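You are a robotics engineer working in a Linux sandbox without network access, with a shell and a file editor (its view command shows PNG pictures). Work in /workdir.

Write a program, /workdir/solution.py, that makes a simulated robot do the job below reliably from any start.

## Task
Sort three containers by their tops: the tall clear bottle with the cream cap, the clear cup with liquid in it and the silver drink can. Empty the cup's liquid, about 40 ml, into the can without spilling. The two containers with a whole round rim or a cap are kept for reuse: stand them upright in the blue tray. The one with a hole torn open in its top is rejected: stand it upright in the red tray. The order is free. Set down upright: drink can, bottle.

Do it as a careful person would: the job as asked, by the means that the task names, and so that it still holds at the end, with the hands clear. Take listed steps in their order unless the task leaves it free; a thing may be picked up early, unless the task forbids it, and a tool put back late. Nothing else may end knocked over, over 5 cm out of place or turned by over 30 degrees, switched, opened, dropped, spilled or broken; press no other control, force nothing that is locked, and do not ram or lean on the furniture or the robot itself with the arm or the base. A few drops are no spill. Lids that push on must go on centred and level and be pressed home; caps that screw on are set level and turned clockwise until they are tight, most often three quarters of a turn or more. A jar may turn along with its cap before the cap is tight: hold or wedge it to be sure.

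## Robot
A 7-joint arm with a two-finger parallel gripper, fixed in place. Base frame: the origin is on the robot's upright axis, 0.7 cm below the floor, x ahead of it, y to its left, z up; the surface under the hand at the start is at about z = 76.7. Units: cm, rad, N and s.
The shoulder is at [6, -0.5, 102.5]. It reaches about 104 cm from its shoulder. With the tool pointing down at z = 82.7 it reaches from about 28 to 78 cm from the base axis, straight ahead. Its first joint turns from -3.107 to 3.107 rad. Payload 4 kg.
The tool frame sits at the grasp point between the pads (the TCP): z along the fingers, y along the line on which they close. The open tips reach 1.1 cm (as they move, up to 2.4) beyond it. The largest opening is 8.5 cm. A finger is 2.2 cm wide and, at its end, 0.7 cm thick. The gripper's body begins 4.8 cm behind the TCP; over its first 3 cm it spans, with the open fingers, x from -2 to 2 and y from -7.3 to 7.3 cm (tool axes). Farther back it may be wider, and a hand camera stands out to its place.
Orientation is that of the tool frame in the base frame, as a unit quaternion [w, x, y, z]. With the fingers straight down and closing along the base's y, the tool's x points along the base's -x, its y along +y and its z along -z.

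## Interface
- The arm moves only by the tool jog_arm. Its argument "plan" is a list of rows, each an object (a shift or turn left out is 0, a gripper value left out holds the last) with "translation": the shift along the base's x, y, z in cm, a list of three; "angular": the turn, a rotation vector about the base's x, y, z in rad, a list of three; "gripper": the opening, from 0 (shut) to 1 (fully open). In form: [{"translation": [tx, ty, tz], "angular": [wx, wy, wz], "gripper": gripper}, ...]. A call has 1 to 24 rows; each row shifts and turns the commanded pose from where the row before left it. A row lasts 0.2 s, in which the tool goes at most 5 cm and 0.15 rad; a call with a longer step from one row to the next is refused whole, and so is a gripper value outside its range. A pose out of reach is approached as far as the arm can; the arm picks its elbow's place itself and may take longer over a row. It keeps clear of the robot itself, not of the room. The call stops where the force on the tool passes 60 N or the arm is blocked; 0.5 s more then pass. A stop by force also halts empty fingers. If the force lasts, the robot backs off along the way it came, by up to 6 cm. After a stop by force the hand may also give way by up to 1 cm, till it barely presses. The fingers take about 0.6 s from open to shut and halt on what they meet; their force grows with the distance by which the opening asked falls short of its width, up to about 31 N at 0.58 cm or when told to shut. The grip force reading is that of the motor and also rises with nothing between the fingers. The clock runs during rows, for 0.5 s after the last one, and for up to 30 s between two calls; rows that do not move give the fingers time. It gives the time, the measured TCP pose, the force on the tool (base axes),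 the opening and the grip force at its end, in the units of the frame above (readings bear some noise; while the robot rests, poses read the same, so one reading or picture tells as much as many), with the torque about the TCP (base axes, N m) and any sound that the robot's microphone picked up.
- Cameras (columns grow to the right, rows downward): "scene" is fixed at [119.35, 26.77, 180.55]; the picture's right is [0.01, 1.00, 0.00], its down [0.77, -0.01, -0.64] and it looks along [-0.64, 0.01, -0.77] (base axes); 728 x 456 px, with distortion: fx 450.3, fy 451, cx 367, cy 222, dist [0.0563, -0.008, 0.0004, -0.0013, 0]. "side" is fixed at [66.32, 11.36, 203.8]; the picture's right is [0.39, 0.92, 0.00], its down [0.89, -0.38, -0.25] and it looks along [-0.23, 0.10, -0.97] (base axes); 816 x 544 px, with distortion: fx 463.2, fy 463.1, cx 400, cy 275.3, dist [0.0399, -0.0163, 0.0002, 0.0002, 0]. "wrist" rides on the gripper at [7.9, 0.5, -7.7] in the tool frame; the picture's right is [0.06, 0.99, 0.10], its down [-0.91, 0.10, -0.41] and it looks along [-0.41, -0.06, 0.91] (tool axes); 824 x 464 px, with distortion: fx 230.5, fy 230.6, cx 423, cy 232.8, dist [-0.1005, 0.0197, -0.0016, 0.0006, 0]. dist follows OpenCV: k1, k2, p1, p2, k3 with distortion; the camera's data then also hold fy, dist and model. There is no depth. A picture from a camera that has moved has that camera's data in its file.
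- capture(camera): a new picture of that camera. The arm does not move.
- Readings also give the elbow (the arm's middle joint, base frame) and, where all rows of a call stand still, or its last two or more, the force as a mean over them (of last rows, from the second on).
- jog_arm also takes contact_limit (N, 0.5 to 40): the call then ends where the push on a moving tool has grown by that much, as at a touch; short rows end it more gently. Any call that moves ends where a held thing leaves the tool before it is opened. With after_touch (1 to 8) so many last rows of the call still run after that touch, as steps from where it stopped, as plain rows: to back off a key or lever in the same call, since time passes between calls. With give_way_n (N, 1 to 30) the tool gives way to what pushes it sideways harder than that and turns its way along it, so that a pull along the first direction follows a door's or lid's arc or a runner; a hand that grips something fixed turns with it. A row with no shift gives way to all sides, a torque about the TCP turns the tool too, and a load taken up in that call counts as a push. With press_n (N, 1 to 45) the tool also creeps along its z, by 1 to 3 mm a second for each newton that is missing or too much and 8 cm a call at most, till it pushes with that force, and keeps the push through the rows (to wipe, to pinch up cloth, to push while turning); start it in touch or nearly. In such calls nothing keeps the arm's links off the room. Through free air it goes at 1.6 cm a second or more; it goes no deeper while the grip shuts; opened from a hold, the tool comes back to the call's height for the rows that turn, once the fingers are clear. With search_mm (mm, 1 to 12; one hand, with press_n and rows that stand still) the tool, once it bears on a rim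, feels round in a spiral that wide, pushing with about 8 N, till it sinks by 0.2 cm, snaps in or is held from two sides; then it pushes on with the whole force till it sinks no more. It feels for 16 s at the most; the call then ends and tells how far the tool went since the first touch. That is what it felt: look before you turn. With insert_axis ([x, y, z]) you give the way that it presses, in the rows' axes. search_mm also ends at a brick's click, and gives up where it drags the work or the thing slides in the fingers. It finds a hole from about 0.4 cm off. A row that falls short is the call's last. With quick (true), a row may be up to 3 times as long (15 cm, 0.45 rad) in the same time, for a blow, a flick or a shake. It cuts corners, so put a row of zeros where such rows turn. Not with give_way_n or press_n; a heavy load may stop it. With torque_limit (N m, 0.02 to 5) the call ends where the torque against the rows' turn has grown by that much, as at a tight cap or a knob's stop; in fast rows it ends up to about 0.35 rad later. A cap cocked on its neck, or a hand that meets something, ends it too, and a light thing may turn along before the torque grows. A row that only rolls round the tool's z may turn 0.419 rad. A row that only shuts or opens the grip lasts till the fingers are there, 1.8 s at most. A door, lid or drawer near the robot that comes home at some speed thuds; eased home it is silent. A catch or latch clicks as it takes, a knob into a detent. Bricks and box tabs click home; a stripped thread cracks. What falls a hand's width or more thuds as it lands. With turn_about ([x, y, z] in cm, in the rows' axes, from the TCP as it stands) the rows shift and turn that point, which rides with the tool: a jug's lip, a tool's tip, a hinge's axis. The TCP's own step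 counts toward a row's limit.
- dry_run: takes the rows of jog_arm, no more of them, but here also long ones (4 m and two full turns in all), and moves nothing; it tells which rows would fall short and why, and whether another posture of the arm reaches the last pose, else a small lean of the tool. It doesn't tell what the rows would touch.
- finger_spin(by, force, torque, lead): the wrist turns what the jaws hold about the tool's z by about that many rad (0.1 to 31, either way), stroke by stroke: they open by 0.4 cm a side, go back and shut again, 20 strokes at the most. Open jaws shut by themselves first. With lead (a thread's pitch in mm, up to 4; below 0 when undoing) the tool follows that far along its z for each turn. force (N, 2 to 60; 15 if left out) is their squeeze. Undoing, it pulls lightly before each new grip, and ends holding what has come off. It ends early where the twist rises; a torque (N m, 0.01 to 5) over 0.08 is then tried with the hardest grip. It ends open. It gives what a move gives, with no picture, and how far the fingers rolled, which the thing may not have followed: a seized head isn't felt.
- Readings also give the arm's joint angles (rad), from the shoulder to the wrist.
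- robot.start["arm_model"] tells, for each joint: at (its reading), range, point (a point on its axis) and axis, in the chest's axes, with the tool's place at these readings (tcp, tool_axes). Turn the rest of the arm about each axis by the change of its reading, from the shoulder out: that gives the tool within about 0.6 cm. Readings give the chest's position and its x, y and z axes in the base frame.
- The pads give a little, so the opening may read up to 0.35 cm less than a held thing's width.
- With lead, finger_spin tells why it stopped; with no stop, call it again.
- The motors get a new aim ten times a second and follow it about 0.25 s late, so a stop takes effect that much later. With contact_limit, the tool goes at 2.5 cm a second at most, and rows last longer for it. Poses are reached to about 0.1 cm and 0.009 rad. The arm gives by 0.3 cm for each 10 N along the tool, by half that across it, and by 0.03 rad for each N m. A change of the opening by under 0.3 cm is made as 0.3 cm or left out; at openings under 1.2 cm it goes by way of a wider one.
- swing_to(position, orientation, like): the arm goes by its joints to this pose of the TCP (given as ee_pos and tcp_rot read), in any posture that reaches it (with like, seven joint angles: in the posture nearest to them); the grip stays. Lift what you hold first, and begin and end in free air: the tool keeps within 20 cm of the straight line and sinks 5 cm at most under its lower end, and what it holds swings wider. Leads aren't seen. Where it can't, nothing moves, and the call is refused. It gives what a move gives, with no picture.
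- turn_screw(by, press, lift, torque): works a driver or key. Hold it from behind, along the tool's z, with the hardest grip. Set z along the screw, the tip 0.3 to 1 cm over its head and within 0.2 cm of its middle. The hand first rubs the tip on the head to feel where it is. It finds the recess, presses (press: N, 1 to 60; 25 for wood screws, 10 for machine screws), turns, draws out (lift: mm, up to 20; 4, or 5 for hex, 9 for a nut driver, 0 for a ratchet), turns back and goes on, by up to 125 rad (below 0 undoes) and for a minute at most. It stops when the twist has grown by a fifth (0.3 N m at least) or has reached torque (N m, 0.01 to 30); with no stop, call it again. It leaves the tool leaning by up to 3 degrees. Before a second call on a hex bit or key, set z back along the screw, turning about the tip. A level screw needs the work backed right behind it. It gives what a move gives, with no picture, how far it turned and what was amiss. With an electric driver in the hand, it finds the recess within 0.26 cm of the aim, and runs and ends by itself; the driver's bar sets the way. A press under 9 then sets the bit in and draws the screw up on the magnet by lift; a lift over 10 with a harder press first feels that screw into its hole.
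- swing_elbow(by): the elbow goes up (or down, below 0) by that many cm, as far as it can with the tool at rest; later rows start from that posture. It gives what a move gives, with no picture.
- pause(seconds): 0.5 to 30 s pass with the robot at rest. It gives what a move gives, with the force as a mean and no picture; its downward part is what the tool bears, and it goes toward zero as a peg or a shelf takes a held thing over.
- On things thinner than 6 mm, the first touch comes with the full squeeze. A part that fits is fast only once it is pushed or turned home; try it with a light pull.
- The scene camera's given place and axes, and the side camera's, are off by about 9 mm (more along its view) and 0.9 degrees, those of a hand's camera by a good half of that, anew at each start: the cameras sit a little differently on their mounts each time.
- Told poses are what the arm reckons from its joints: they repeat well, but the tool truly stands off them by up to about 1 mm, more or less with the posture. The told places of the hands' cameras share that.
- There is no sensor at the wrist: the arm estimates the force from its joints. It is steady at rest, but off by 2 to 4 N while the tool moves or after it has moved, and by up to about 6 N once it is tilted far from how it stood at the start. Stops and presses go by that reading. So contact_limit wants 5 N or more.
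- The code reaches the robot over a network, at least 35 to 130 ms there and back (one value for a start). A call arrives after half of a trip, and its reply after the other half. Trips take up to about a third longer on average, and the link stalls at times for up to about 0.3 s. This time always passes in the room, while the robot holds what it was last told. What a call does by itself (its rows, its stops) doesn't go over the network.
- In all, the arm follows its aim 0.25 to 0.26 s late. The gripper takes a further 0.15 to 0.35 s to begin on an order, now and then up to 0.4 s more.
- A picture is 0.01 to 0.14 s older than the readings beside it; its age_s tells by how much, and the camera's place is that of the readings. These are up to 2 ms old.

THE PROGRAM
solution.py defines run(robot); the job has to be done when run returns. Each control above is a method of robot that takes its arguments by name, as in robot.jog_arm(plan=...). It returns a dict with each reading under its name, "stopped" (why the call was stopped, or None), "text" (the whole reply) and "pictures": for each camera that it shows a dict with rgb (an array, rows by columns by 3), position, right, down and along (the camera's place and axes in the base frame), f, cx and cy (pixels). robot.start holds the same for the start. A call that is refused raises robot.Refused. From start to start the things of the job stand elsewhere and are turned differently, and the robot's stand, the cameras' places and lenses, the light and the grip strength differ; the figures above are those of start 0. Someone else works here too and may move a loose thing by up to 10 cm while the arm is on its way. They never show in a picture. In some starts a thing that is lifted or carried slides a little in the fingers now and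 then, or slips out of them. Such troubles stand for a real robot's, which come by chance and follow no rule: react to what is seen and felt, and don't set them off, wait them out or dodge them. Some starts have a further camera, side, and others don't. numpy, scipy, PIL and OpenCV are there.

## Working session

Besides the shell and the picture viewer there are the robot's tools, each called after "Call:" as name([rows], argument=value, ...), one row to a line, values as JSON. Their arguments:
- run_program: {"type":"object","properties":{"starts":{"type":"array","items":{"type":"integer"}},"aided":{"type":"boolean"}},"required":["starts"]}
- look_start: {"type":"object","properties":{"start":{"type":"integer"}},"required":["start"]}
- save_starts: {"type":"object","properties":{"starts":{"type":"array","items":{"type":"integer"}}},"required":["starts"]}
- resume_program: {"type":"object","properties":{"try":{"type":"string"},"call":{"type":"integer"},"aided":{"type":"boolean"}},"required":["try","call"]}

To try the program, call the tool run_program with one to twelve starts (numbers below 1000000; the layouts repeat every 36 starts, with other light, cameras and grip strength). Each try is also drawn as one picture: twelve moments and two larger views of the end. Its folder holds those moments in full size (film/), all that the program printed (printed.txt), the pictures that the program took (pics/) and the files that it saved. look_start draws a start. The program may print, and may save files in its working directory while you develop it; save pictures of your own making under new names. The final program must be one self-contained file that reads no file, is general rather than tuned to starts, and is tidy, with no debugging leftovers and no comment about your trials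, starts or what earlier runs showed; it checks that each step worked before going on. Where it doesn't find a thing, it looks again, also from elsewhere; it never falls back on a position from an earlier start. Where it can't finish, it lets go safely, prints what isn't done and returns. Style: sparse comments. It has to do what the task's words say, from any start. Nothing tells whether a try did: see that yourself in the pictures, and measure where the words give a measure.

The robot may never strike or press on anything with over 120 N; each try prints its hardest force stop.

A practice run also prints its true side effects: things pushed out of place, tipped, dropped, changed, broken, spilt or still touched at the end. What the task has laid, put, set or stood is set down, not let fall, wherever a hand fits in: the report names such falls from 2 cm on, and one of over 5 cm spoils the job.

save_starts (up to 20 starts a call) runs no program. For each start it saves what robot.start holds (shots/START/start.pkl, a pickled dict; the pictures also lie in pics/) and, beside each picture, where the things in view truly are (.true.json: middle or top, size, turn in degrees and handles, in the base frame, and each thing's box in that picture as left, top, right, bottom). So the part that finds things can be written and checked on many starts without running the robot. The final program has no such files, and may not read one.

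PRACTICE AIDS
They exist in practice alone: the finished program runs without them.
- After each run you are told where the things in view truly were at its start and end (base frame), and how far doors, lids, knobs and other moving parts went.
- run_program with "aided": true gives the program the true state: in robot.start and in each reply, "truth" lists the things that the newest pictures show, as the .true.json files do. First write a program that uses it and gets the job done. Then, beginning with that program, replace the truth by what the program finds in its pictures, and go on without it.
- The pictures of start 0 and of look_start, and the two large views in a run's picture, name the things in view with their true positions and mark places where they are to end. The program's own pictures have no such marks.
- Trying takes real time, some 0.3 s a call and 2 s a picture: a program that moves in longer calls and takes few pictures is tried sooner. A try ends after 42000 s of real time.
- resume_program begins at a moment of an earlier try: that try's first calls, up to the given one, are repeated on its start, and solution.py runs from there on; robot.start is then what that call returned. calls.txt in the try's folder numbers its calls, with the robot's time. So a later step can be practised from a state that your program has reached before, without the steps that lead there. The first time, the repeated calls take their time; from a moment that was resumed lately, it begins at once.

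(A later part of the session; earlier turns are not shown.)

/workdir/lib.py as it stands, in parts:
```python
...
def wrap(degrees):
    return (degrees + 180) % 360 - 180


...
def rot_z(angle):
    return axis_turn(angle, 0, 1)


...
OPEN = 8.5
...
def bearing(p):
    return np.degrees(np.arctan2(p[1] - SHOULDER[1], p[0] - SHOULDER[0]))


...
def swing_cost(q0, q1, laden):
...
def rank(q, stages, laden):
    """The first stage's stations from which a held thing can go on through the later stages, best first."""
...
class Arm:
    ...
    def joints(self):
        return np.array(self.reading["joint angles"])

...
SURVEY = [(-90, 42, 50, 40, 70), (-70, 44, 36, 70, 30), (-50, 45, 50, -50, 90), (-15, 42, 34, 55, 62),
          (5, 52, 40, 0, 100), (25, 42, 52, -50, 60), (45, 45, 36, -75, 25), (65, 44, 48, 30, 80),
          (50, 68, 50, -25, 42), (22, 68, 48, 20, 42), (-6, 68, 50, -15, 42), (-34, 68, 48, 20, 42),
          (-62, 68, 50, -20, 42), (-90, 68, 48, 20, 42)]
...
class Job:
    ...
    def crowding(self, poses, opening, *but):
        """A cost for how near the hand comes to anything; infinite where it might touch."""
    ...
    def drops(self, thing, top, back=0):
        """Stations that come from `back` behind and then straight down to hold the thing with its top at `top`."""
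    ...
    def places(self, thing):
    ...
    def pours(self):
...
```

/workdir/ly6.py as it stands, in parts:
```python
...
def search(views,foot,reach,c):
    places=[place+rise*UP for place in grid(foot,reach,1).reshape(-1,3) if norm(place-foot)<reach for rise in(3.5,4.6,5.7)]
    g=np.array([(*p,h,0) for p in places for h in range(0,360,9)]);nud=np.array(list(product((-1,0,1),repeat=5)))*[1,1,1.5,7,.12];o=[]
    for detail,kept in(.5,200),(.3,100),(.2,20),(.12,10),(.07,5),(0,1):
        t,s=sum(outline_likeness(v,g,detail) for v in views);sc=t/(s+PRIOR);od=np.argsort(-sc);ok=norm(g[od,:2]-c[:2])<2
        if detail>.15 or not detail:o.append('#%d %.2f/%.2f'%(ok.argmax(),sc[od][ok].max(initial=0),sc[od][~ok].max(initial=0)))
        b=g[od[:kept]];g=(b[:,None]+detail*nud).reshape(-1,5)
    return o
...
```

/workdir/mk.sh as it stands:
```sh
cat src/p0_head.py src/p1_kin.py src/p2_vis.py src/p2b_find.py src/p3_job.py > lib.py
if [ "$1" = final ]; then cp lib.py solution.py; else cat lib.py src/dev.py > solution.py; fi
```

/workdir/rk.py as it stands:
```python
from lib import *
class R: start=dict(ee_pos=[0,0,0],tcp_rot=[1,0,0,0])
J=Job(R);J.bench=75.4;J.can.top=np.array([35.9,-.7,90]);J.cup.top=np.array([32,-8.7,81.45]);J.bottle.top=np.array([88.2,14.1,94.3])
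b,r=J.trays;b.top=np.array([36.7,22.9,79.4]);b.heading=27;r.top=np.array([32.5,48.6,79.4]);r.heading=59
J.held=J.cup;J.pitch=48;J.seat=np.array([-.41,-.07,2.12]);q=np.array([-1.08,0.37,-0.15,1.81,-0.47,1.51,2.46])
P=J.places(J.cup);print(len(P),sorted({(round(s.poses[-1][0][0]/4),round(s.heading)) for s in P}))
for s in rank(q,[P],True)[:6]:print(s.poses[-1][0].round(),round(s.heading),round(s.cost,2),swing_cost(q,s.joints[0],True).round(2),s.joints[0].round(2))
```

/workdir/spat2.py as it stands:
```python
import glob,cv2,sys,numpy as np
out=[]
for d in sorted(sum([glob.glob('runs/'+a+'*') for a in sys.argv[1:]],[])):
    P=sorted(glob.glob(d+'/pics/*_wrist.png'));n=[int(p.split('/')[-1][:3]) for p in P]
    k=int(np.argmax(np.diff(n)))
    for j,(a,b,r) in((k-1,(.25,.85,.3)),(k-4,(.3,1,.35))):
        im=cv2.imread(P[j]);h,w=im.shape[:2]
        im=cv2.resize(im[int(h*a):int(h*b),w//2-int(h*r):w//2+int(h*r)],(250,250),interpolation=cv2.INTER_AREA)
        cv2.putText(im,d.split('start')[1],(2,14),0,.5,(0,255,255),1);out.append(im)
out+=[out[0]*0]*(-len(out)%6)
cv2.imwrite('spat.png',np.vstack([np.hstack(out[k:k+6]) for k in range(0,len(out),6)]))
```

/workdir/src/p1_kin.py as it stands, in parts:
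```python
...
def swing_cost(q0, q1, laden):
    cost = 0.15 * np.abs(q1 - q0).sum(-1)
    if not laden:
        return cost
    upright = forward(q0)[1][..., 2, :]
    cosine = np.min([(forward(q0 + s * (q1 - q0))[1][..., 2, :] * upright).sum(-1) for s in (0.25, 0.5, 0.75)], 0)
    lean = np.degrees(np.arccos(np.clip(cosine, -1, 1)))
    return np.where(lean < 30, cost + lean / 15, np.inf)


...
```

```bash
cd /workdir && cat > flips.py <<'E'
import glob,re,numpy as np,collections
C=collections.Counter()
for f in sorted(glob.glob('runs/*/log.txt')):
    q0=None;q=None;ref=0;g=0;laden=False
    for l in open(f):
        m=re.search(r' g \S+ (\S+) q (\[[^\]]*\])',l)
        if m:
            q=eval(m[2])
            if ' jog_arm ' in l and not ref: q0=q;laden=float(m[1])>.7
        if 'REFUSED swing' in l: ref+=1
        m=re.search(r'# enter .* q(\[.*\])',l)
        if m:
            if q0 is not None and laden: C['flip' if eval(m[1])[5]*q0[5]<0 else 'same','refused' if ref else 'ok','recovery' if '043'<=f[5:8]<='069' else 'normal']+=1
            ref=0;q0=q
for k in sorted(C):print(k,C[k])
E
python3 flips.py; cat >> rk.py <<'E'
print('no flip')
for s in [s for s in rank(q,[P],True) if s.joints[0][5]>0][:7]:print(s.poses[-1][0].round(),round(s.heading),round(s.cost,2),'crowd',round(J.crowding(s.poses,OPEN,J.cup),2),swing_cost(q,s.joints[0],True).round(2),s.joints[0].round(2),s.joints[-1].round(2))
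E
python3 rk.py | tail -8
```

```text
('flip', 'ok', 'recovery') 11
('flip', 'refused', 'normal') 11
('flip', 'refused', 'recovery') 6
('same', 'ok', 'normal') 207
('same', 'ok', 'recovery') 302
('same', 'refused', 'normal') 14
('same', 'refused', 'recovery') 4
no flip
[41. 25. 80.] 66 4.41 crowd 1.49 1.22 [ 0.49 -0.09  0.9   2.35 -0.81  1.02  2.06] [ 0.87  0.95  0.9   2.44 -2.01  1.34  2.74]
[41. 25. 80.] 126 5.42 crowd 4.19 0.39 [-0.26  0.74 -0.3   1.19 -0.38  1.69  2.22] [-0.01  0.88 -0.3   1.77 -0.56  0.92  2.41]
[41. 25. 80.] 126 5.38 crowd 4.19 0.47 [-0.33  0.75 -0.45  1.19 -0.31  1.66  2.16] [-0.11  0.91 -0.45  1.77 -0.42  0.87  2.29]
[40. 25. 80.] 136 5.59 crowd 3.17 0.48 [-0.15  0.86 -0.3   0.94 -0.33  1.85  2.25] [ 0.03  0.92 -0.3   1.65 -0.44  1.05  2.41]
[40. 25. 80.] 136 5.53 crowd 3.17 0.64 [-0.26  0.9  -0.6   0.94 -0.15  1.82  2.12] [-0.14  0.99 -0.6   1.65 -0.17  0.98  2.18]
[32. 21. 80.] 98 6.25 crowd 4.43 0.22 [-1.07  0.35 -0.75  1.96 -0.43  1.3   2.22] [-0.51  0.87 -0.75  2.37 -0.95  0.22  2.61]
[41. 25. 80.] 116 6.29 crowd 5.7 0.31 [-0.36  0.62 -0.3   1.41 -0.45  1.54  2.21] [-0.05  0.84 -0.3   1.89 -0.7   0.79  2.43]
```

```bash
cd /workdir && cat > chain.py <<'E'
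import os;os.environ['OMP_NUM_THREADS']='1';os.environ['OPENBLAS_NUM_THREADS']='1'
import glob,re,lib,multiprocessing as mp
from lib import *
class R: start=dict(ee_pos=[0,0,0],tcp_rot=[1,0,0,0])
L={}
for f in sorted(glob.glob('runs/*/log.txt')):
    t=open(f).read();m=re.search(r'# SURVEY (.*)',t);h=re.search(r'# find_hole .*-> (\[.*\])',t)
    if m and h and 'None' not in m[1]:
        q=re.findall(r' q (\[[^\]]*\])',t[:m.start()])
        if q: L[int(f.split('start')[1].split('/')[0])%36]=m[1],eval(h[1]),eval(q[-1])
base=lib.swing_cost
def one(k):
    line,hole,q0=L[k];res=[]
    for pen in(0,4):
        lib.swing_cost=lambda a,b,laden:base(a,b,laden)+pen*laden*(a[...,5]*b[...,5]<0)
        J=Job(R);v=re.findall(r"[a-z](\[[-\d., ]+\])(?: h(-?\d+))?",line)
        for it,(p,h) in zip(J.things+J.trays,v):
            it.top=np.array(eval(p))
            if h:it.heading=float(h)
        J.bench=J.trays[0].top[2]-4;J.hole=np.array(hole);q=np.array(q0);o=[]
        for th in J.things:
            st=[J.drops(th,th.top)]+([J.pours()] if th is J.cup else [])+[J.places(th)]
            s=rank(q,st,False)[0];J.held,J.pitch,J.seat=th,s.pitch,np.array(th.seat);ch=[s];q=s.joints[0]
            if th is J.cup: s=rank(q,[J.pours(),J.places(th)],True)[0];ch.append(s);q=s.joints[0]
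            s=rank(q,[J.places(th)],True)[0];ch.append(s);q=s.joints[2]
            o.append((th.name,s.pitch,[(round(wrap(c.heading-bearing(c.poses[-1][0]))),round(float(c.cost),1)) for c in ch],'crowd %.1f'%J.crowding(s.poses,OPEN,th),'FLIP'*(len({c.joints[0][5]>0 for c in ch})>1)))
            th.top=s.poses[-1][0]+rot_z(np.radians(s.heading))@J.seat;J.held=J.pitch=None
        res.append(o)
    return k,res
with mp.Pool(os.cpu_count()) as p:
    print(len(L))
    for k,(a,b) in p.map(one,sorted(L),1):
        for x,y in zip(a,b):
            if x!=y or y[-1]:print(k,*x,'=>',*y[1:])
E
timeout 570 python3 chain.py
```

```text
34
3 cup 48 [(79, 0.5), (83, 1.5), (-30, 0.6)] crowd 0.3 FLIP => 56 [(69, 0.8), (103, 1.5), (89, 3.2)] crowd 1.6 
3 can 58 [(-50, 0.3), (-30, 0.4)] crowd 0.0  => 58 [(61, 0.2), (40, 0.2)] crowd 0.0 
3 bottle 45 [(-30, 0.1), (-60, 0.6)] crowd 0.0  => 45 [(30, 0.1), (50, 0.4)] crowd 0.0 
8 cup 48 [(89, 0.7), (84, 1.4), (-40, 1.6)] crowd 0.8 FLIP => 56 [(89, 1.1), (74, 1.5), (20, 2.7)] crowd 0.6 
8 can 58 [(-71, 0.6), (-40, 0.3)] crowd 0.0  => 58 [(81, 0.4), (50, 0.3)] crowd 0.0 
9 cup 48 [(79, 0.5), (84, 1.4), (-40, 0.7)] crowd 0.4 FLIP => 56 [(79, 0.7), (104, 1.3), (89, 2.9)] crowd 1.5 
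9 can 58 [(-71, 0.4), (-40, 0.3)] crowd 0.0  => 58 [(71, 0.3), (50, 0.2)] crowd 0.0 
9 bottle 45 [(-20, 0.2), (-60, 0.7)] crowd 0.0  => 45 [(20, 0.2), (50, 0.5)] crowd 0.0 
26 cup 48 [(79, 0.4), (75, 0.6), (-40, 0.5)] crowd 0.3 FLIP => 48 [(-69, 0.3), (-74, 1.7), (-40, 0.5)] crowd 0.3 
26 can 58 [(-81, 0.7), (-40, 0.3)] crowd 0.0  => 58 [(-81, 0.5), (-50, 0.3)] crowd 0.0 
26 bottle 45 [(-20, 0.5), (-30, 0.3)] crowd 0.0  => 45 [(10, 0.3), (20, 0.4)] crowd 0.0 
35 cup 48 [(89, 0.7), (85, 2.5), (-30, 0.7)] crowd 0.3 FLIP => 56 [(89, 1.0), (85, 2.5), (89, 2.9)] crowd 1.3 
35 can 58 [(-91, 1.5), (-40, 0.4)] crowd 0.0  => 58 [(101, 1.4), (40, 0.3)] crowd 0.0 
35 bottle 45 [(-30, 0.2), (-60, 0.6)] crowd 0.0  => 45 [(30, 0.1), (50, 0.4)] crowd 0.0 
```

```bash
cd /workdir && python3 - <<'E'
p='src/p1_kin.py';s=open(p).read()
a='''    return np.where(lean < 30, cost + lean / 15, np.inf)
'''
b='''    flips = q0[..., 5] * q1[..., 5] < 0  # a laden arm seldom finds a way through the straight wrist
    return np.where(lean < 30, cost + lean / 15 + 4 * flips, np.inf)
'''
assert s.count(a)==1;open(p,'w').write(s.replace(a,b))
E
sh mk.sh final; cp solution.py final_v85.py; rm -rf src_bak85; cp -r src src_bak85; awk 'length>120' solution.py; sh mk.sh
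```

```text
(no output)
```

Call:
run_program(starts=[300500,181083,9,26,35], aided=true)

```text
start 300500: the program ran to its end; ended at 608 s after 332 calls; force stops 0; side effects: none; picture: runs/085_start300500/film.png
truly, at the start (base frame, cm): alcohol dipping cup middle [32.0, -8.7, 78.4], turned 6.0 degrees; empty drink can middle [35.9, -0.7, 82.7], turned 92.0 degrees; blue sorting tray middle [36.7, 22.9, 77.4], turned 117.0 degrees; red sorting tray middle [32.5, 48.6, 77.4], turned -31.0 degrees; alcohol bottle middle [88.2, 14.1, 85.0], turned -154.0 degrees
truly, at the end (base frame, cm): alcohol dipping cup middle [40.9, 25.1, 78.8], turned -10.0 degrees; empty drink can middle [32.5, 48.7, 83.1], turned 121.0 degrees; blue sorting tray middle [36.7, 22.9, 77.4], turned 117.0 degrees; red sorting tray middle [32.5, 48.6, 77.4], turned -31.0 degrees; alcohol bottle middle [32.6, 20.7, 84.2], turned -86.0 degrees; bottle cap middle [32.6, 20.7, 92.4], turned -86.0 degrees; grey heating plate plug middle [56.7, 13.0, 78.6], turned 2.0 degrees; power strip switch middle [60.8, 13.1, 78.3], turned to -11.0 degrees (shut -11.0, open 11.0); grey USB plug middle [64.5, 13.2, 82.7], turned 2.0 degrees; white phone charger middle [64.5, 13.2, 79.7], turned 2.0 degrees; yellow power strip middle [62.3, 13.2, 76.8], turned 2.0 degrees; white charging lead middle [63.7, 4.4, 79.6]; black iron plug middle [68.1, 13.3, 78.6], turned 2.0 degrees
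truly, parts that move: heating plate switch turns from -11 (shut) to 11 (open) degrees: -11 at the start, -11 to -11 on the way, -11 at the end; power strip switch turns from -11 (shut) to 11 (open) degrees: -11 at the start, -11 to -11 on the way, -11 at the end; pliers handle turns from 0 (shut) to 32 (open) degrees: 0 at the start, 0 to 0 on the way, 0 at the end; tweezer leaf turns from 0 (shut) to 4 (open) degrees: -0 at the start, -0 to -0 on the way, -0 at the end; soldering iron switch turns from -11 (shut) to 11 (open) degrees: -11 at the start, -11 to -11 on the way, -11 at the end; parts scale tare button slides from 0 (shut) to 2 (open) mm: -0 at the start, -0 to -0 on the way, -0 at the end

start 181083: the program ran to its end; ended at 606 s after 326 calls; force stops 0; side effects: none; picture: runs/085_start181083/film.png
truly, at the start (base frame, cm): alcohol dipping cup middle [41.6, 1.2, 79.2], turned 148.0 degrees; empty drink can middle [42.7, 9.9, 83.5], turned 122.0 degrees; blue sorting tray middle [41.0, 29.6, 78.2], turned 96.0 degrees; red sorting tray middle [27.9, 50.7, 78.2], turned 8.0 degrees; alcohol bottle middle [83.4, 15.2, 85.8], turned -155.0 degrees; grey heating plate plug middle [51.9, 14.3, 79.4], turned 1.0 degrees; grey USB plug middle [59.7, 14.5, 83.5], turned 1.0 degrees; white charging lead middle [58.8, 5.7, 80.3]; power strip switch middle [56.0, 14.4, 79.1], turned to -11.0 degrees (shut -11.0, open 11.0); white phone charger middle [59.7, 14.5, 80.5], turned 1.0 degrees; grey heating plate cord middle [52.9, -12.1, 77.0]; yellow power strip middle [57.5, 14.4, 77.6], turned 1.0 degrees; white charging plug middle [60.3, -7.5, 76.6], turned 88.0 degrees; black iron plug middle [63.3, 14.5, 79.4], turned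 1.0 degrees
truly, at the end (base frame, cm): alcohol dipping cup middle [45.5, 30.1, 79.6], turned 114.0 degrees; empty drink can middle [27.9, 51.0, 83.9], turned -156.0 degrees; blue sorting tray middle [41.0, 29.6, 78.2], turned 96.0 degrees; red sorting tray middle [27.9, 50.7, 78.2], turned 8.0 degrees; alcohol bottle middle [36.4, 29.1, 85.0], turned -102.0 degrees; bottle cap middle [36.4, 29.1, 93.2], turned -102.0 degrees; grey heating plate plug middle [51.9, 14.3, 79.4], turned 1.0 degrees; grey USB plug middle [59.7, 14.5, 83.5], turned 1.0 degrees; power strip switch middle [56.0, 14.4, 79.1], turned to -11.0 degrees (shut -11.0, open 11.0); white phone charger middle [59.7, 14.5, 80.5], turned 1.0 degrees; yellow power strip middle [57.5, 14.4, 77.6], turned 1.0 degrees; black iron plug middle [63.3, 14.5, 79.4], turned 1.0 degrees; white charging lead middle [58.8, 5.7, 80.3]; white tablet frame middle [69.6, 34.7, 77.7], turned -102.0 degrees; dark green phone board middle [72.1, 14.4, 77.5], turned -89.0 degrees; beige rag middle [56.9, 54.9, 76.3], its own corners [[50.1, 61.2, 76.3], [48.8, 51.4, 76.3], [63.5, 48.9, 76.3], [64.7, 58.6, 76.3]], 100% lying open
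truly, parts that move: power strip switch turns from -11 (shut) to 11 (open) degrees: -11 at the start, -11 to -11 on the way, -11 at the end; heating plate switch turns from -11 (shut) to 11 (open) degrees: -11 at the start, -11 to -11 on the way, -11 at the end; pliers handle turns from 0 (shut) to 32 (open) degrees: 0 at the start, 0 to 0 on the way, 0 at the end; tweezer leaf turns from 0 (shut) to 4 (open) degrees: -0 at the start, -0 to -0 on the way, -0 at the end; soldering iron switch turns from -11 (shut) to 11 (open) degrees: -11 at the start, -11 to -11 on the way, -11 at the end; parts scale tare button slides from 0 (shut) to 2 (open) mm: -0 at the start, -0 to -0 on the way, -0 at the end

start 9: the program ran to its end; ended at 610 s after 330 calls; force stops 0; side effects: none; picture: runs/085_start9/film.png
truly, at the start (base frame, cm): alcohol dipping cup middle [40.9, 1.6, 78.6], turned -39.0 degrees; empty drink can middle [37.1, 9.5, 82.8], turned 113.0 degrees; blue sorting tray middle [39.8, 25.8, 77.5], turned 92.0 degrees; red sorting tray middle [32.6, 54.6, 77.5], turned -57.0 degrees; alcohol bottle middle [86.3, 20.1, 85.1], turned -153.0 degrees; grey heating plate plug middle [54.9, 18.2, 78.7], turned 3.0 degrees; grey USB plug middle [62.7, 18.6, 82.8], turned 3.0 degrees; power strip switch middle [59.0, 18.4, 78.4], turned to -11.0 degrees (shut -11.0, open 11.0); white phone charger middle [62.7, 18.6, 79.8], turned 3.0 degrees; yellow power strip middle [60.5, 18.5, 76.9], turned 3.0 degrees; white charging lead middle [62.1, 9.8, 79.7]; black iron plug middle [66.3, 18.8, 78.7], turned 3.0 degrees
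truly, at the end (base frame, cm): alcohol dipping cup middle [44.3, 26.0, 79.0], turned -4.0 degrees; empty drink can middle [32.5, 54.7, 83.2], turned 141.0 degrees; blue sorting tray middle [39.8, 25.8, 77.5], turned 92.0 degrees; red sorting tray middle [32.6, 54.6, 77.5], turned -57.0 degrees; alcohol bottle middle [35.6, 25.5, 84.3], turned -95.0 degrees; bottle cap middle [35.6, 25.5, 92.6], turned -95.0 degrees; grey heating plate plug middle [54.9, 18.2, 78.7], turned 3.0 degrees; grey USB plug middle [62.7, 18.6, 82.8], turned 3.0 degrees; power strip switch middle [59.0, 18.4, 78.4], turned to -11.0 degrees (shut -11.0, open 11.0); white phone charger middle [62.7, 18.6, 79.8], turned 3.0 degrees; yellow power strip middle [60.5, 18.5, 76.9], turned 3.0 degrees; white charging lead middle [62.1, 9.8, 79.7]; black iron plug middle [66.3, 18.8, 78.7], turned 3.0 degrees; grey heating plate cord middle [56.8, -8.2, 76.3]; white charging plug middle [64.0, -3.3, 75.9], turned 90.0 degrees; white tablet frame middle [70.1, 37.1, 77.0], turned -90.0 degrees
truly, parts that move: power strip switch turns from -11 (shut) to 11 (open) degrees: -11 at the start, -11 to -11 on the way, -11 at the end; heating plate switch turns from -11 (shut) to 11 (open) degrees: -11 at the start, -11 to -11 on the way, -11 at the end; pliers handle turns from 0 (shut) to 32 (open) degrees: -0 at the start, -0 to -0 on the way, -0 at the end; tweezer leaf turns from 0 (shut) to 4 (open) degrees: -0 at the start, -0 to -0 on the way, -0 at the end; soldering iron switch turns from -11 (shut) to 11 (open) degrees: -11 at the start, -11 to -11 on the way, -11 at the end; parts scale tare button slides from 0 (shut) to 2 (open) mm: -0 at the start, -0 to -0 on the way, -0 at the end

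start 26: the program ran to its end; ended at 606 s after 334 calls; force stops 0; side effects: none; picture: runs/085_start26/film.png
truly, at the start (base frame, cm): alcohol dipping cup middle [44.9, 10.4, 78.8], turned 6.0 degrees; empty drink can middle [28.8, 16.0, 83.0], turned -4.0 degrees; blue sorting tray middle [47.9, 34.8, 77.7], turned -92.0 degrees; red sorting tray middle [36.8, 63.1, 77.7], turned -119.0 degrees; alcohol bottle middle [87.7, 20.7, 85.3], turned -156.0 degrees
truly, at the end (base frame, cm): alcohol dipping cup middle [43.5, 35.0, 79.2], turned 42.0 degrees; empty drink can middle [37.0, 63.0, 83.4], turned 61.0 degrees; blue sorting tray middle [47.9, 34.8, 77.7], turned -92.0 degrees; red sorting tray middle [36.8, 63.1, 77.7], turned -119.0 degrees; alcohol bottle middle [52.5, 34.5, 84.5], turned -144.0 degrees; bottle cap middle [52.5, 34.5, 92.8], turned -144.0 degrees; grey heating plate plug middle [56.3, 20.2, 78.9], turned 0.0 degrees; beige rag middle [61.7, 60.8, 75.8], its own corners [[55.1, 67.1, 75.8], [53.7, 57.4, 75.8], [68.3, 54.7, 75.8], [69.7, 64.4, 75.9]], 100% lying open; grey USB plug middle [64.1, 20.3, 83.0], turned 0.0 degrees; power strip switch middle [60.4, 20.3, 78.6], turned to -11.0 degrees (shut -11.0, open 11.0); white phone charger middle [64.1, 20.3, 80.0], turned 0.0 degrees; yellow power strip middle [61.9, 20.3, 77.1], turned 0.0 degrees; white tablet frame middle [74.9, 38.9, 77.2], turned -97.0 degrees; black iron plug middle [67.7, 20.3, 78.9], turned 0.0 degrees; black glass surround middle [59.9, 73.6, 77.1], turned -122.0 degrees
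truly, parts that move: heating plate switch turns from -11 (shut) to 11 (open) degrees: -11 at the start, -11 to -11 on the way, -11 at the end; power strip switch turns from -11 (shut) to 11 (open) degrees: -11 at the start, -11 to -11 on the way, -11 at the end; pliers handle turns from 0 (shut) to 32 (open) degrees: -0 at the start, -0 to -0 on the way, -0 at the end; tweezer leaf turns from 0 (shut) to 4 (open) degrees: -0 at the start, -0 to -0 on the way, -0 at the end; soldering iron switch turns from -11 (shut) to 11 (open) degrees: -11 at the start, -11 to -11 on the way, -11 at the end; parts scale tare button slides from 0 (shut) to 2 (open) mm: -0 at the start, -0 to -0 on the way, -0 at the end

start 35: the program ran to its end; ended at 616 s after 332 calls; force stops 0; side effects: none; picture: runs/085_start35/film.png
truly, at the start (base frame, cm): alcohol dipping cup middle [33.9, -0.5, 78.4], turned 109.0 degrees; empty drink can middle [25.8, 5.3, 82.6], turned 151.0 degrees; blue sorting tray middle [39.1, 33.6, 77.3], turned -82.0 degrees; red sorting tray middle [39.1, 62.9, 77.3], turned 86.0 degrees; alcohol bottle middle [83.8, 13.3, 84.9], turned -159.0 degrees
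truly, at the end (base frame, cm): alcohol dipping cup middle [43.6, 34.2, 78.8], turned -140.0 degrees; empty drink can middle [39.2, 62.9, 83.0], turned -92.0 degrees; blue sorting tray middle [39.1, 33.6, 77.3], turned -82.0 degrees; red sorting tray middle [39.2, 62.9, 77.3], turned 86.0 degrees; alcohol bottle middle [34.5, 32.8, 84.1], turned -100.0 degrees; bottle cap middle [34.5, 32.8, 92.4], turned -100.0 degrees; grey heating plate plug middle [52.4, 14.6, 78.5], turned -3.0 degrees; grey USB plug middle [60.2, 14.2, 82.6], turned -3.0 degrees; power strip switch middle [56.5, 14.4, 78.2], turned to -11.0 degrees (shut -11.0, open 11.0); white phone charger middle [60.2, 14.2, 79.6], turned -3.0 degrees; yellow power strip middle [58.0, 14.3, 76.7], turned -3.0 degrees; black iron plug middle [63.8, 14.0, 78.5], turned -3.0 degrees; white charging lead middle [58.7, 5.5, 79.5]; white tablet frame middle [70.4, 34.3, 76.8], turned -94.0 degrees; beige rag middle [60.2, 54.8, 75.4], its own corners [[53.9, 61.5, 75.4], [52.0, 51.9, 75.4], [66.4, 48.3, 75.4], [68.3, 57.9, 75.5]], 100% lying open
truly, parts that move: heating plate switch turns from -11 (shut) to 11 (open) degrees: -11 at the start, -11 to -11 on the way, -11 at the end; power strip switch turns from -11 (shut) to 11 (open) degrees: -11 at the start, -11 to -11 on the way, -11 at the end; pliers handle turns from 0 (shut) to 32 (open) degrees: 0 at the start, 0 to 0 on the way, 0 at the end; tweezer leaf turns from 0 (shut) to 4 (open) degrees: -0 at the start, -0 to -0 on the way, -0 at the end; soldering iron switch turns from -11 (shut) to 11 (open) degrees: -11 at the start, -11 to -11 on the way, -11 at the end; parts scale tare button slides from 0 (shut) to 2 (open) mm: -0 at the start,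 -0 to -0 on the way, -0 at the end
```

```bash
cd /workdir && cp final_v85.py solution.py; for d in runs/085_*; do echo "$d refused/dry: $(grep -c 'DRY\|REFUSED' $d/log.txt) $(grep 'touch_down' $d/log.txt | awk '{printf "%s ",$NF}') $(grep -A0 'capture line_up' -B1 $d/log.txt | grep enter | cut -c17-55)"; done; python3 spat2.py 085
```

```text
runs/085_start181083 refused/dry: 0 0.54 -0.4 0.07   station turn 103 pitch 56 cost 1.50 q[
runs/085_start26 refused/dry: 1 0.05 -0.4 0.18   station turn -73 pitch 48 cost 1.67 q[
runs/085_start300500 refused/dry: 0 0.03 -0.4 0.2   station turn 74 pitch 56 cost 1.54 q[-
runs/085_start35 refused/dry: 0 0.15 -0.4 0.15   station turn -97 pitch 48 cost 1.68 q[
runs/085_start9 refused/dry: 0 0.19 0.02 0.28   station turn 103 pitch 56 cost 1.29 q[
```

View /workdir/spat.png

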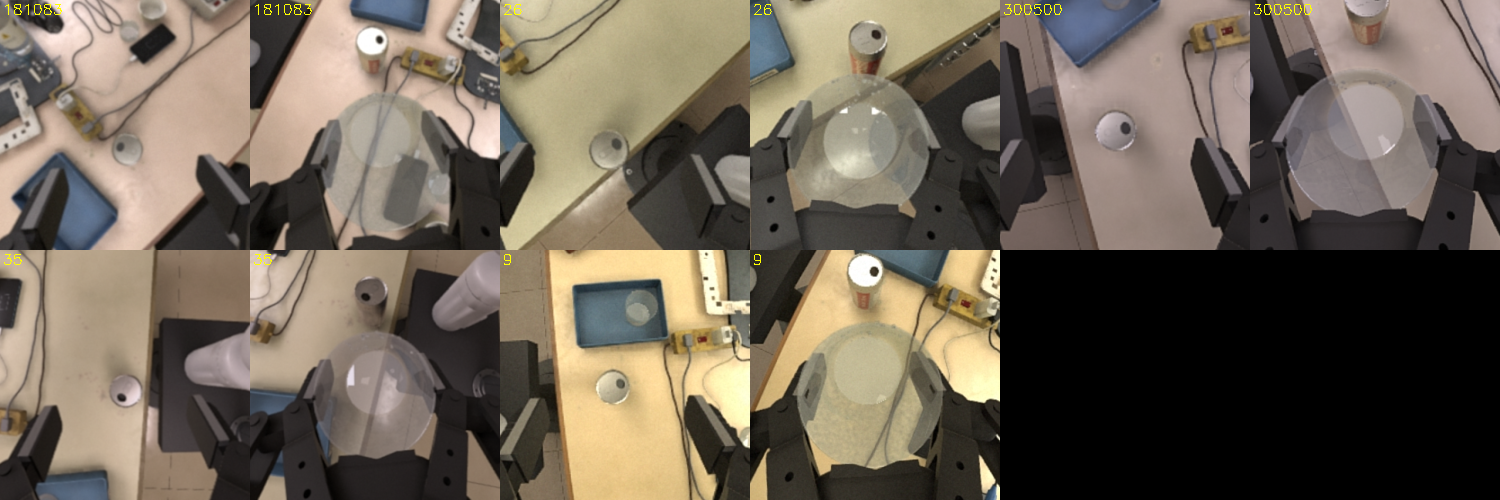

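```bash
cd /workdir && cmp solution.py final_v85.py && cmp lib.py solution.py && echo final && grep -c "open(\|pickle\|truth" solution.py
```

```text
final
0
```

Call:
run_program(starts=[421927,322139,372573,653482,226366,375175,330839,242853,325274])

```text
start 421927: the program ran to its end; ended at 604 s after 350 calls; force stops 0; side effects: none; picture: runs/086_start421927/film.png
truly, at the start (base frame, cm): alcohol dipping cup middle [35.1, -18.7, 78.7], turned -179.0 degrees; empty drink can middle [26.9, -0.8, 82.9], turned -108.0 degrees; blue sorting tray middle [36.8, 39.3, 77.6], turned 10.0 degrees; red sorting tray middle [33.2, 66.9, 77.6], turned -99.0 degrees; alcohol bottle middle [83.9, 13.3, 85.2], turned -159.0 degrees; grey USB plug middle [60.4, 14.5, 82.9], turned -3.0 degrees; grey heating plate plug middle [52.6, 14.9, 78.8], turned -3.0 degrees; white phone charger middle [60.4, 14.5, 79.9], turned -3.0 degrees; power strip switch middle [56.7, 14.7, 78.5], turned to -11.0 degrees (shut -11.0, open 11.0); white charging lead middle [59.3, 5.9, 79.8]; yellow power strip middle [58.2, 14.6, 77.0], turned -3.0 degrees; black iron plug middle [63.9, 14.3, 78.8], turned -3.0 degrees
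truly, at the end (base frame, cm): alcohol dipping cup middle [37.6, 34.8, 79.1], turned -120.0 degrees; empty drink can middle [33.1, 67.1, 83.3], turned -87.0 degrees; blue sorting tray middle [36.8, 39.3, 77.6], turned 10.0 degrees; red sorting tray middle [33.2, 66.9, 77.6], turned -99.0 degrees; alcohol bottle middle [36.0, 43.8, 84.4], turned -94.0 degrees; bottle cap middle [36.0, 43.8, 92.7], turned -94.0 degrees; grey heating plate plug middle [52.6, 14.9, 78.8], turned -3.0 degrees; power strip switch middle [56.7, 14.7, 78.5], turned to -11.0 degrees (shut -11.0, open 11.0); grey USB plug middle [60.4, 14.5, 82.9], turned -3.0 degrees; white phone charger middle [60.4, 14.5, 79.9], turned -3.0 degrees; yellow power strip middle [58.2, 14.6, 77.0], turned -3.0 degrees; white charging lead middle [59.3, 5.9, 79.8]; black iron plug middle [63.9, 14.3, 78.8], turned -3.0 degrees
truly, parts that move: power strip switch turns from -11 (shut) to 11 (open) degrees: -11 at the start, -11 to -11 on the way, -11 at the end; heating plate switch turns from -11 (shut) to 11 (open) degrees: -11 at the start, -11 to -11 on the way, -11 at the end; pliers handle turns from 0 (shut) to 32 (open) degrees: -0 at the start, -0 to -0 on the way, -0 at the end; tweezer leaf turns from 0 (shut) to 4 (open) degrees: -0 at the start, -0 to -0 on the way, -0 at the end; soldering iron switch turns from -11 (shut) to 11 (open) degrees: -11 at the start, -11 to -11 on the way, -11 at the end; parts scale tare button slides from 0 (shut) to 2 (open) mm: -0 at the start, -0 to -0 on the way, -0 at the end

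start 322139: the program ran to its end; ended at 622 s after 330 calls; force stops 0; side effects: none; picture: runs/086_start322139/film.png
truly, at the start (base frame, cm): alcohol dipping cup middle [42.8, 7.6, 79.2], turned 2.0 degrees; empty drink can middle [30.9, 16.4, 83.4], turned 132.0 degrees; blue sorting tray middle [45.4, 36.7, 78.1], turned -74.0 degrees; red sorting tray middle [28.6, 61.9, 78.1], turned -9.0 degrees; alcohol bottle middle [86.6, 26.3, 85.7], turned -150.0 degrees; grey heating plate plug middle [55.3, 23.0, 79.3], turned 6.0 degrees
truly, at the end (base frame, cm): alcohol dipping cup middle [49.9, 38.0, 79.6], turned 71.0 degrees; empty drink can middle [28.8, 62.0, 83.8], turned -164.0 degrees; blue sorting tray middle [45.4, 36.7, 78.1], turned -74.0 degrees; red sorting tray middle [28.6, 61.9, 78.1], turned -9.0 degrees; alcohol bottle middle [41.0, 35.4, 84.9], turned -113.0 degrees; bottle cap middle [41.0, 35.4, 93.2], turned -113.0 degrees; grey heating plate plug middle [55.3, 23.0, 79.3], turned 6.0 degrees; grey USB plug middle [63.1, 23.8, 83.4], turned 6.0 degrees; power strip switch middle [59.4, 23.4, 79.0], turned to -11.0 degrees (shut -11.0, open 11.0); white phone charger middle [63.1, 23.8, 80.4], turned 6.0 degrees; yellow power strip middle [60.9, 23.5, 77.5], turned 6.0 degrees; black iron plug middle [66.7, 24.1, 79.3], turned 6.0 degrees; white charging lead middle [62.9, 14.9, 80.3]; white tablet frame middle [71.4, 43.9, 77.6], turned -101.0 degrees; dark green phone board middle [75.4, 24.7, 77.4], turned -84.0 degrees; cream side rail middle [76.3, 27.7, 77.5], turned -86.0 degrees
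truly, parts that move: heating plate switch turns from -11 (shut) to 11 (open) degrees: -11 at the start, -11 to -11 on the way, -11 at the end; power strip switch turns from -11 (shut) to 11 (open) degrees: -11 at the start, -11 to -11 on the way, -11 at the end; tweezer leaf turns from 0 (shut) to 4 (open) degrees: -0 at the start, -0 to -0 on the way, -0 at the end; pliers handle turns from 0 (shut) to 32 (open) degrees: -0 at the start, -0 to -0 on the way, -0 at the end; soldering iron switch turns from -11 (shut) to 11 (open) degrees: -11 at the start, -11 to -11 on the way, -11 at the end; parts scale tare button slides from 0 (shut) to 2 (open) mm: -0 at the start, -0 to -0 on the way, -0 at the end

start 372573: the program ran to its end; ended at 576 s after 325 calls; force stops 0; side effects: none; picture: runs/086_start372573/film.png
truly, at the start (base frame, cm): alcohol dipping cup middle [40.9, 1.6, 78.6], turned -39.0 degrees; empty drink can middle [37.1, 9.5, 82.8], turned 113.0 degrees; blue sorting tray middle [39.8, 25.8, 77.5], turned 92.0 degrees; red sorting tray middle [32.6, 54.6, 77.5], turned -57.0 degrees; alcohol bottle middle [86.3, 20.1, 85.1], turned -153.0 degrees
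truly, at the end (base frame, cm): alcohol dipping cup middle [44.4, 25.8, 79.0], turned 0.0 degrees; empty drink can middle [32.6, 54.7, 83.2], turned 141.0 degrees; blue sorting tray middle [39.8, 25.8, 77.5], turned 92.0 degrees; red sorting tray middle [32.6, 54.6, 77.5], turned -57.0 degrees; alcohol bottle middle [35.4, 25.5, 84.3], turned -96.0 degrees; bottle cap middle [35.4, 25.5, 92.6], turned -96.0 degrees; grey heating plate plug middle [54.9, 18.2, 78.7], turned 3.0 degrees; grey USB plug middle [62.7, 18.6, 82.8], turned 3.0 degrees; power strip switch middle [59.0, 18.4, 78.4], turned to -11.0 degrees (shut -11.0, open 11.0); white phone charger middle [62.7, 18.6, 79.8], turned 3.0 degrees; yellow power strip middle [60.5, 18.5, 76.9], turned 3.0 degrees; white charging lead middle [62.1, 9.8, 79.7]; black iron plug middle [66.3, 18.8, 78.7], turned 3.0 degrees; grey heating plate cord middle [56.8, -8.2, 76.3]; white charging plug middle [64.0, -3.3, 75.9], turned 90.0 degrees; white tablet frame middle [70.1, 37.1, 77.0], turned -90.0 degrees
truly, parts that move: heating plate switch turns from -11 (shut) to 11 (open) degrees: -11 at the start, -11 to -11 on the way, -11 at the end; power strip switch turns from -11 (shut) to 11 (open) degrees: -11 at the start, -11 to -11 on the way, -11 at the end; pliers handle turns from 0 (shut) to 32 (open) degrees: -0 at the start, -0 to -0 on the way, -0 at the end; tweezer leaf turns from 0 (shut) to 4 (open) degrees: -0 at the start, -0 to -0 on the way, -0 at the end; soldering iron switch turns from -11 (shut) to 11 (open) degrees: -11 at the start, -11 to -11 on the way, -11 at the end; parts scale tare button slides from 0 (shut) to 2 (open) mm: -0 at the start, -0 to -0 on the way, -0 at the end

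start 653482: the program ran to its end; ended at 592 s after 336 calls; force stops 0; side effects: none; picture: runs/086_start653482/film.png
truly, at the start (base frame, cm): alcohol dipping cup middle [24.5, 4.7, 79.2], turned 32.0 degrees; empty drink can middle [37.4, 9.2, 83.5], turned -1.0 degrees; blue sorting tray middle [27.7, 29.5, 78.2], turned -136.0 degrees; red sorting tray middle [32.1, 61.6, 78.2], turned -173.0 degrees; alcohol bottle middle [83.1, 18.0, 85.8], turned -155.0 degrees; grey heating plate cord middle [52.5, -9.0, 76.9]; white charging lead middle [58.5, 8.7, 80.3]
truly, at the end (base frame, cm): alcohol dipping cup middle [24.4, 32.8, 79.6], turned 38.0 degrees; empty drink can middle [31.9, 61.7, 83.9], turned 30.0 degrees; blue sorting tray middle [27.7, 29.5, 78.2], turned -136.0 degrees; red sorting tray middle [32.1, 61.6, 78.2], turned -173.0 degrees; alcohol bottle middle [30.8, 26.1, 85.0], turned -95.0 degrees; bottle cap middle [30.8, 26.1, 93.2], turned -95.0 degrees; grey heating plate plug middle [51.7, 17.4, 79.3], turned 1.0 degrees; power strip switch middle [55.8, 17.4, 79.1], turned to -11.0 degrees (shut -11.0, open 11.0); grey USB plug middle [59.5, 17.5, 83.4], turned 1.0 degrees; white phone charger middle [59.5, 17.5, 80.4], turned 1.0 degrees; yellow power strip middle [57.3, 17.5, 77.6], turned 1.0 degrees
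truly, parts that move: heating plate switch turns from -11 (shut) to 11 (open) degrees: -11 at the start, -11 to -11 on the way, -11 at the end; power strip switch turns from -11 (shut) to 11 (open) degrees: -11 at the start, -11 to -11 on the way, -11 at the end; pliers handle turns from 0 (shut) to 32 (open) degrees: -0 at the start, -0 to -0 on the way, -0 at the end; tweezer leaf turns from 0 (shut) to 4 (open) degrees: -0 at the start, -0 to -0 on the way, -0 at the end; soldering iron switch turns from -11 (shut) to 11 (open) degrees: -11 at the start, -11 to -11 on the way, -11 at the end; parts scale tare button slides from 0 (shut) to 2 (open) mm: -0 at the start, -0 to -0 on the way, -0 at the end

start 226366: the program ran to its end; ended at 600 s after 330 calls; force stops 0; side effects: none; picture: runs/086_start226366/film.png
truly, at the start (base frame, cm): alcohol dipping cup middle [31.8, -5.0, 78.9], turned 173.0 degrees; empty drink can middle [29.1, 12.5, 83.2], turned -43.0 degrees; blue sorting tray middle [40.4, 46.9, 77.9], turned 91.0 degrees; red sorting tray middle [29.1, 71.8, 77.9], turned -89.0 degrees; alcohol bottle middle [83.3, 26.6, 85.5], turned -152.0 degrees
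truly, at the end (base frame, cm): alcohol dipping cup middle [35.8, 46.8, 79.3], turned -79.0 degrees; empty drink can middle [29.1, 71.7, 83.6], turned 56.0 degrees; blue sorting tray middle [40.4, 46.9, 77.9], turned 91.0 degrees; red sorting tray middle [29.1, 71.8, 77.9], turned -89.0 degrees; alcohol bottle middle [44.8, 46.9, 84.7], turned -121.0 degrees; bottle cap middle [44.8, 46.9, 92.9], turned -121.0 degrees; beige rag middle [54.9, 65.0, 76.0], its own corners [[47.9, 70.9, 76.0], [47.1, 61.1, 76.0], [61.8, 59.3, 76.0], [62.6, 69.1, 76.1]], 100% lying open; black glass surround middle [52.5, 77.6, 77.3], turned -118.0 degrees; grey phone back middle [52.3, 79.5, 76.9], turned -73.0 degrees; pliers handle middle [55.9, 77.6, 77.6], turned to -0.0 degrees (shut 0.0, open 32.0); white tablet shell middle [53.0, 79.4, 76.2], turned 4.0 degrees; red pliers middle [57.8, 77.5, 77.3], turned 49.0 degrees; grey heating plate plug middle [52.0, 24.2, 79.1], turned 4.0 degrees; black speaker grille middle [52.0, 83.0, 77.3], turned -86.0 degrees
truly, parts that move: heating plate switch turns from -11 (shut) to 11 (open) degrees: -11 at the start, -11 to -11 on the way, -11 at the end; soldering iron switch turns from -11 (shut) to 11 (open) degrees: -11 at the start, -11 to -11 on the way, -11 at the end; power strip switch turns from -11 (shut) to 11 (open) degrees: -11 at the start, -11 to -11 on the way, -11 at the end; tweezer leaf turns from 0 (shut) to 4 (open) degrees: -0 at the start, -0 to -0 on the way, -0 at the end; parts scale tare button slides from 0 (shut) to 2 (open) mm: -0 at the start, -0 to -0 on the way, -0 at the end; pliers handle turns from 0 (shut) to 32 (open) degrees: -0 at the start, -0 to -0 on the way, -0 at the end

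start 375175: the program ran to its end; ended at 1020 s after 625 calls; force stops 0; side effects: none; picture: runs/086_start375175/film.png
truly, at the start (base frame, cm): alcohol dipping cup middle [41.4, -7.0, 78.7], turned -54.0 degrees; empty drink can middle [39.7, 8.8, 83.0], turned 161.0 degrees; blue sorting tray middle [32.5, 31.4, 77.7], turned 97.0 degrees; red sorting tray middle [31.2, 52.8, 77.7], turned 54.0 degrees; alcohol bottle middle [86.2, 18.7, 85.3], turned -153.0 degrees
truly, at the end (base frame, cm): alcohol dipping cup middle [37.2, 32.1, 79.1], turned 40.0 degrees; empty drink can middle [31.3, 52.6, 83.4], turned -117.0 degrees; blue sorting tray middle [32.5, 31.4, 77.7], turned 97.0 degrees; red sorting tray middle [31.2, 52.8, 77.7], turned 54.0 degrees; alcohol bottle middle [27.9, 30.8, 84.5], turned -82.0 degrees; bottle cap middle [27.9, 30.8, 92.7], turned -82.0 degrees; grey heating plate plug middle [54.9, 16.9, 78.8], turned 3.0 degrees; power strip switch middle [59.0, 17.1, 78.6], turned to -11.0 degrees (shut -11.0, open 11.0); grey USB plug middle [62.7, 17.3, 82.9], turned 3.0 degrees; white phone charger middle [62.7, 17.3, 79.9], turned 3.0 degrees; yellow power strip middle [60.5, 17.2, 77.1], turned 3.0 degrees; white charging lead middle [62.0, 8.5, 79.8]; black iron plug middle [66.3, 17.5, 78.8], turned 3.0 degrees
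truly, parts that move: heating plate switch turns from -11 (shut) to 11 (open) degrees: -11 at the start, -11 to -11 on the way, -11 at the end; power strip switch turns from -11 (shut) to 11 (open) degrees: -11 at the start, -11 to -11 on the way, -11 at the end; pliers handle turns from 0 (shut) to 32 (open) degrees: -0 at the start, -0 to -0 on the way, -0 at the end; tweezer leaf turns from 0 (shut) to 4 (open) degrees: -0 at the start, -0 to -0 on the way, -0 at the end; soldering iron switch turns from -11 (shut) to 11 (open) degrees: -11 at the start, -11 to -11 on the way, -11 at the end

start 330839: the program ran to its end; ended at 588 s after 325 calls; force stops 0; side effects: none; picture: runs/086_start330839/film.png
truly, at the start (base frame, cm): alcohol dipping cup middle [33.9, -0.5, 78.4], turned 109.0 degrees; empty drink can middle [25.8, 5.3, 82.6], turned 151.0 degrees; blue sorting tray middle [39.1, 33.6, 77.3], turned -82.0 degrees; red sorting tray middle [39.2, 62.9, 77.3], turned 86.0 degrees; alcohol bottle middle [83.8, 13.2, 84.9], turned -159.0 degrees; grey heating plate plug middle [52.4, 14.6, 78.5], turned -3.0 degrees; grey USB plug middle [60.2, 14.2, 82.6], turned -3.0 degrees; power strip switch middle [56.5, 14.4, 78.2], turned to -11.0 degrees (shut -11.0, open 11.0); white phone charger middle [60.2, 14.2, 79.6], turned -3.0 degrees; white charging lead middle [58.7, 5.5, 79.5]; yellow power strip middle [58.0, 14.3, 76.7], turned -3.0 degrees
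truly, at the end (base frame, cm): alcohol dipping cup middle [43.5, 34.1, 78.8], turned 143.0 degrees; empty drink can middle [39.3, 62.7, 83.0], turned 142.0 degrees; blue sorting tray middle [39.1, 33.7, 77.3], turned -82.0 degrees; red sorting tray middle [39.2, 62.9, 77.3], turned 86.0 degrees; alcohol bottle middle [34.9, 32.8, 84.1], turned -100.0 degrees; bottle cap middle [34.9, 32.8, 92.4], turned -100.0 degrees; grey heating plate plug middle [52.4, 14.6, 78.5], turned -3.0 degrees; grey USB plug middle [60.2, 14.2, 82.6], turned -3.0 degrees; power strip switch middle [56.5, 14.4, 78.2], turned to -11.0 degrees (shut -11.0, open 11.0); white phone charger middle [60.2, 14.2, 79.6], turned -3.0 degrees; yellow power strip middle [58.0, 14.3, 76.7], turned -3.0 degrees; black iron plug middle [63.8, 14.0, 78.5], turned -3.0 degrees; white charging lead middle [58.7, 5.5, 79.5]; white tablet frame middle [70.4, 34.3, 76.8], turned -95.0 degrees; beige rag middle [60.2, 54.8, 75.4], its own corners [[53.9, 61.5, 75.4], [52.0, 51.9, 75.4], [66.4, 48.3, 75.4], [68.3, 57.9, 75.5]], 100% lying open
truly, parts that move: power strip switch turns from -11 (shut) to 11 (open) degrees: -11 at the start, -11 to -11 on the way, -11 at the end; heating plate switch turns from -11 (shut) to 11 (open) degrees: -11 at the start, -11 to -11 on the way, -11 at the end; pliers handle turns from 0 (shut) to 32 (open) degrees: 0 at the start, 0 to 0 on the way, 0 at the end; tweezer leaf turns from 0 (shut) to 4 (open) degrees: -0 at the start, -0 to -0 on the way, -0 at the end; soldering iron switch turns from -11 (shut) to 11 (open) degrees: -11 at the start, -11 to -11 on the way, -11 at the end

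start 242853: the program ran to its end; ended at 591 s after 329 calls; force stops 0; side effects: none; picture: runs/086_start242853/film.png
truly, at the start (base frame, cm): alcohol dipping cup middle [27.5, -0.3, 78.6], turned -142.0 degrees; empty drink can middle [40.7, 6.2, 82.9], turned -42.0 degrees; blue sorting tray middle [29.2, 31.7, 77.6], turned 13.0 degrees; red sorting tray middle [25.4, 69.1, 77.6], turned 121.0 degrees; alcohol bottle middle [82.1, 24.0, 85.2], turned -151.0 degrees; grey heating plate plug middle [50.8, 20.9, 78.8], turned 5.0 degrees
truly, at the end (base frame, cm): alcohol dipping cup middle [28.1, 36.2, 79.0], turned -112.0 degrees; empty drink can middle [25.5, 69.0, 83.3], turned -3.0 degrees; blue sorting tray middle [29.2, 31.8, 77.6], turned 13.0 degrees; red sorting tray middle [25.4, 69.1, 77.6], turned 121.0 degrees; alcohol bottle middle [30.3, 27.1, 84.4], turned -90.0 degrees; bottle cap middle [30.3, 27.1, 92.6], turned -90.0 degrees; grey heating plate plug middle [50.8, 20.9, 78.8], turned 5.0 degrees; power strip switch middle [54.9, 21.3, 78.5], turned to -11.0 degrees (shut -11.0, open 11.0); grey USB plug middle [58.5, 21.6, 82.9], turned 5.0 degrees; white phone charger middle [58.5, 21.6, 79.9], turned 5.0 degrees; yellow power strip middle [56.4, 21.4, 77.0], turned 5.0 degrees; white charging lead middle [58.3, 12.8, 79.7]; black iron plug middle [62.1, 21.9, 78.8], turned 5.0 degrees
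truly, parts that move: heating plate switch turns from -11 (shut) to 11 (open) degrees: -11 at the start, -11 to -11 on the way, -11 at the end; power strip switch turns from -11 (shut) to 11 (open) degrees: -11 at the start, -11 to -11 on the way, -11 at the end; tweezer leaf turns from 0 (shut) to 4 (open) degrees: -0 at the start, -0 to -0 on the way, -0 at the end; pliers handle turns from 0 (shut) to 32 (open) degrees: -0 at the start, -0 to -0 on the way, -0 at the end; soldering iron switch turns from -11 (shut) to 11 (open) degrees: -11 at the start, -11 to -11 on the way, -11 at the end; parts scale tare button slides from 0 (shut) to 2 (open) mm: -0 at the start, -0 to -0 on the way, -0 at the end

start 325274: the program ran to its end; ended at 579 s after 324 calls; force stops 0; side effects: none; picture: runs/086_start325274/film.png
truly, at the start (base frame, cm): alcohol dipping cup middle [34.0, 7.4, 79.2], turned 43.0 degrees; empty drink can middle [42.7, 19.4, 83.5], turned 10.0 degrees; blue sorting tray middle [38.9, 37.6, 78.2], turned 165.0 degrees; red sorting tray middle [34.5, 70.4, 78.2], turned -17.0 degrees; alcohol bottle middle [85.0, 22.4, 85.8], turned -155.0 degrees; grey heating plate cord middle [54.3, -4.7, 77.0]; brown power strip cord middle [52.0, -22.5, 76.8]; blue test phone middle [61.9, -7.9, 76.6], turned 91.0 degrees; white charging plug middle [61.8, -0.2, 76.6], turned 88.0 degrees; heating plate switch middle [58.3, -29.7, 81.1], turned to -11.0 degrees (shut -11.0, open 11.0); white charging lead middle [60.4, 13.0, 80.3]; clear screw pot middle [68.8, -4.3, 77.6], turned -89.0 degrees; white cleaning dish middle [70.0, -14.3, 78.0], turned -89.0 degrees; grey USB plug middle [61.3, 21.8, 83.5], turned 1.0 degrees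; grey heating plate plug middle [53.5, 21.7, 79.3], turned 1.0 degrees
truly, at the end (base frame, cm): alcohol dipping cup middle [40.2, 42.2, 79.6], turned 48.0 degrees; empty drink can middle [34.6, 70.4, 83.9], turned 24.0 degrees; blue sorting tray middle [38.9, 37.6, 78.2], turned 165.0 degrees; red sorting tray middle [34.5, 70.4, 78.2], turned -17.0 degrees; alcohol bottle middle [37.8, 33.1, 85.0], turned -105.0 degrees; bottle cap middle [37.8, 33.1, 93.2], turned -105.0 degrees; grey heating plate plug middle [53.5, 21.7, 79.3], turned 1.0 degrees; grey USB plug middle [61.3, 21.8, 83.5], turned 1.0 degrees; power strip switch middle [57.6, 21.7, 79.1], turned to -11.0 degrees (shut -11.0, open 11.0); white phone charger middle [61.3, 21.8, 80.4], turned 1.0 degrees; yellow power strip middle [59.1, 21.8, 77.6], turned 1.0 degrees; black iron plug middle [64.9, 21.8, 79.3], turned 1.0 degrees; white charging lead middle [60.4, 13.0, 80.3]
truly, parts that move: heating plate switch turns from -11 (shut) to 11 (open) degrees: -11 at the start, -11 to -11 on the way, -11 at the end; soldering iron switch turns from -11 (shut) to 11 (open) degrees: -11 at the start, -11 to -11 on the way, -11 at the end; power strip switch turns from -11 (shut) to 11 (open) degrees: -11 at the start, -11 to -11 on the way, -11 at the end; tweezer leaf turns from 0 (shut) to 4 (open) degrees: -0 at the start, -0 to -0 on the way, -0 at the end; pliers handle turns from 0 (shut) to 32 (open) degrees: -0 at the start, -0 to -0 on the way, -0 at the end; parts scale tare button slides from 0 (shut) to 2 (open) mm: -0 at the start, -0 to -0 on the way, -0 at the end
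```

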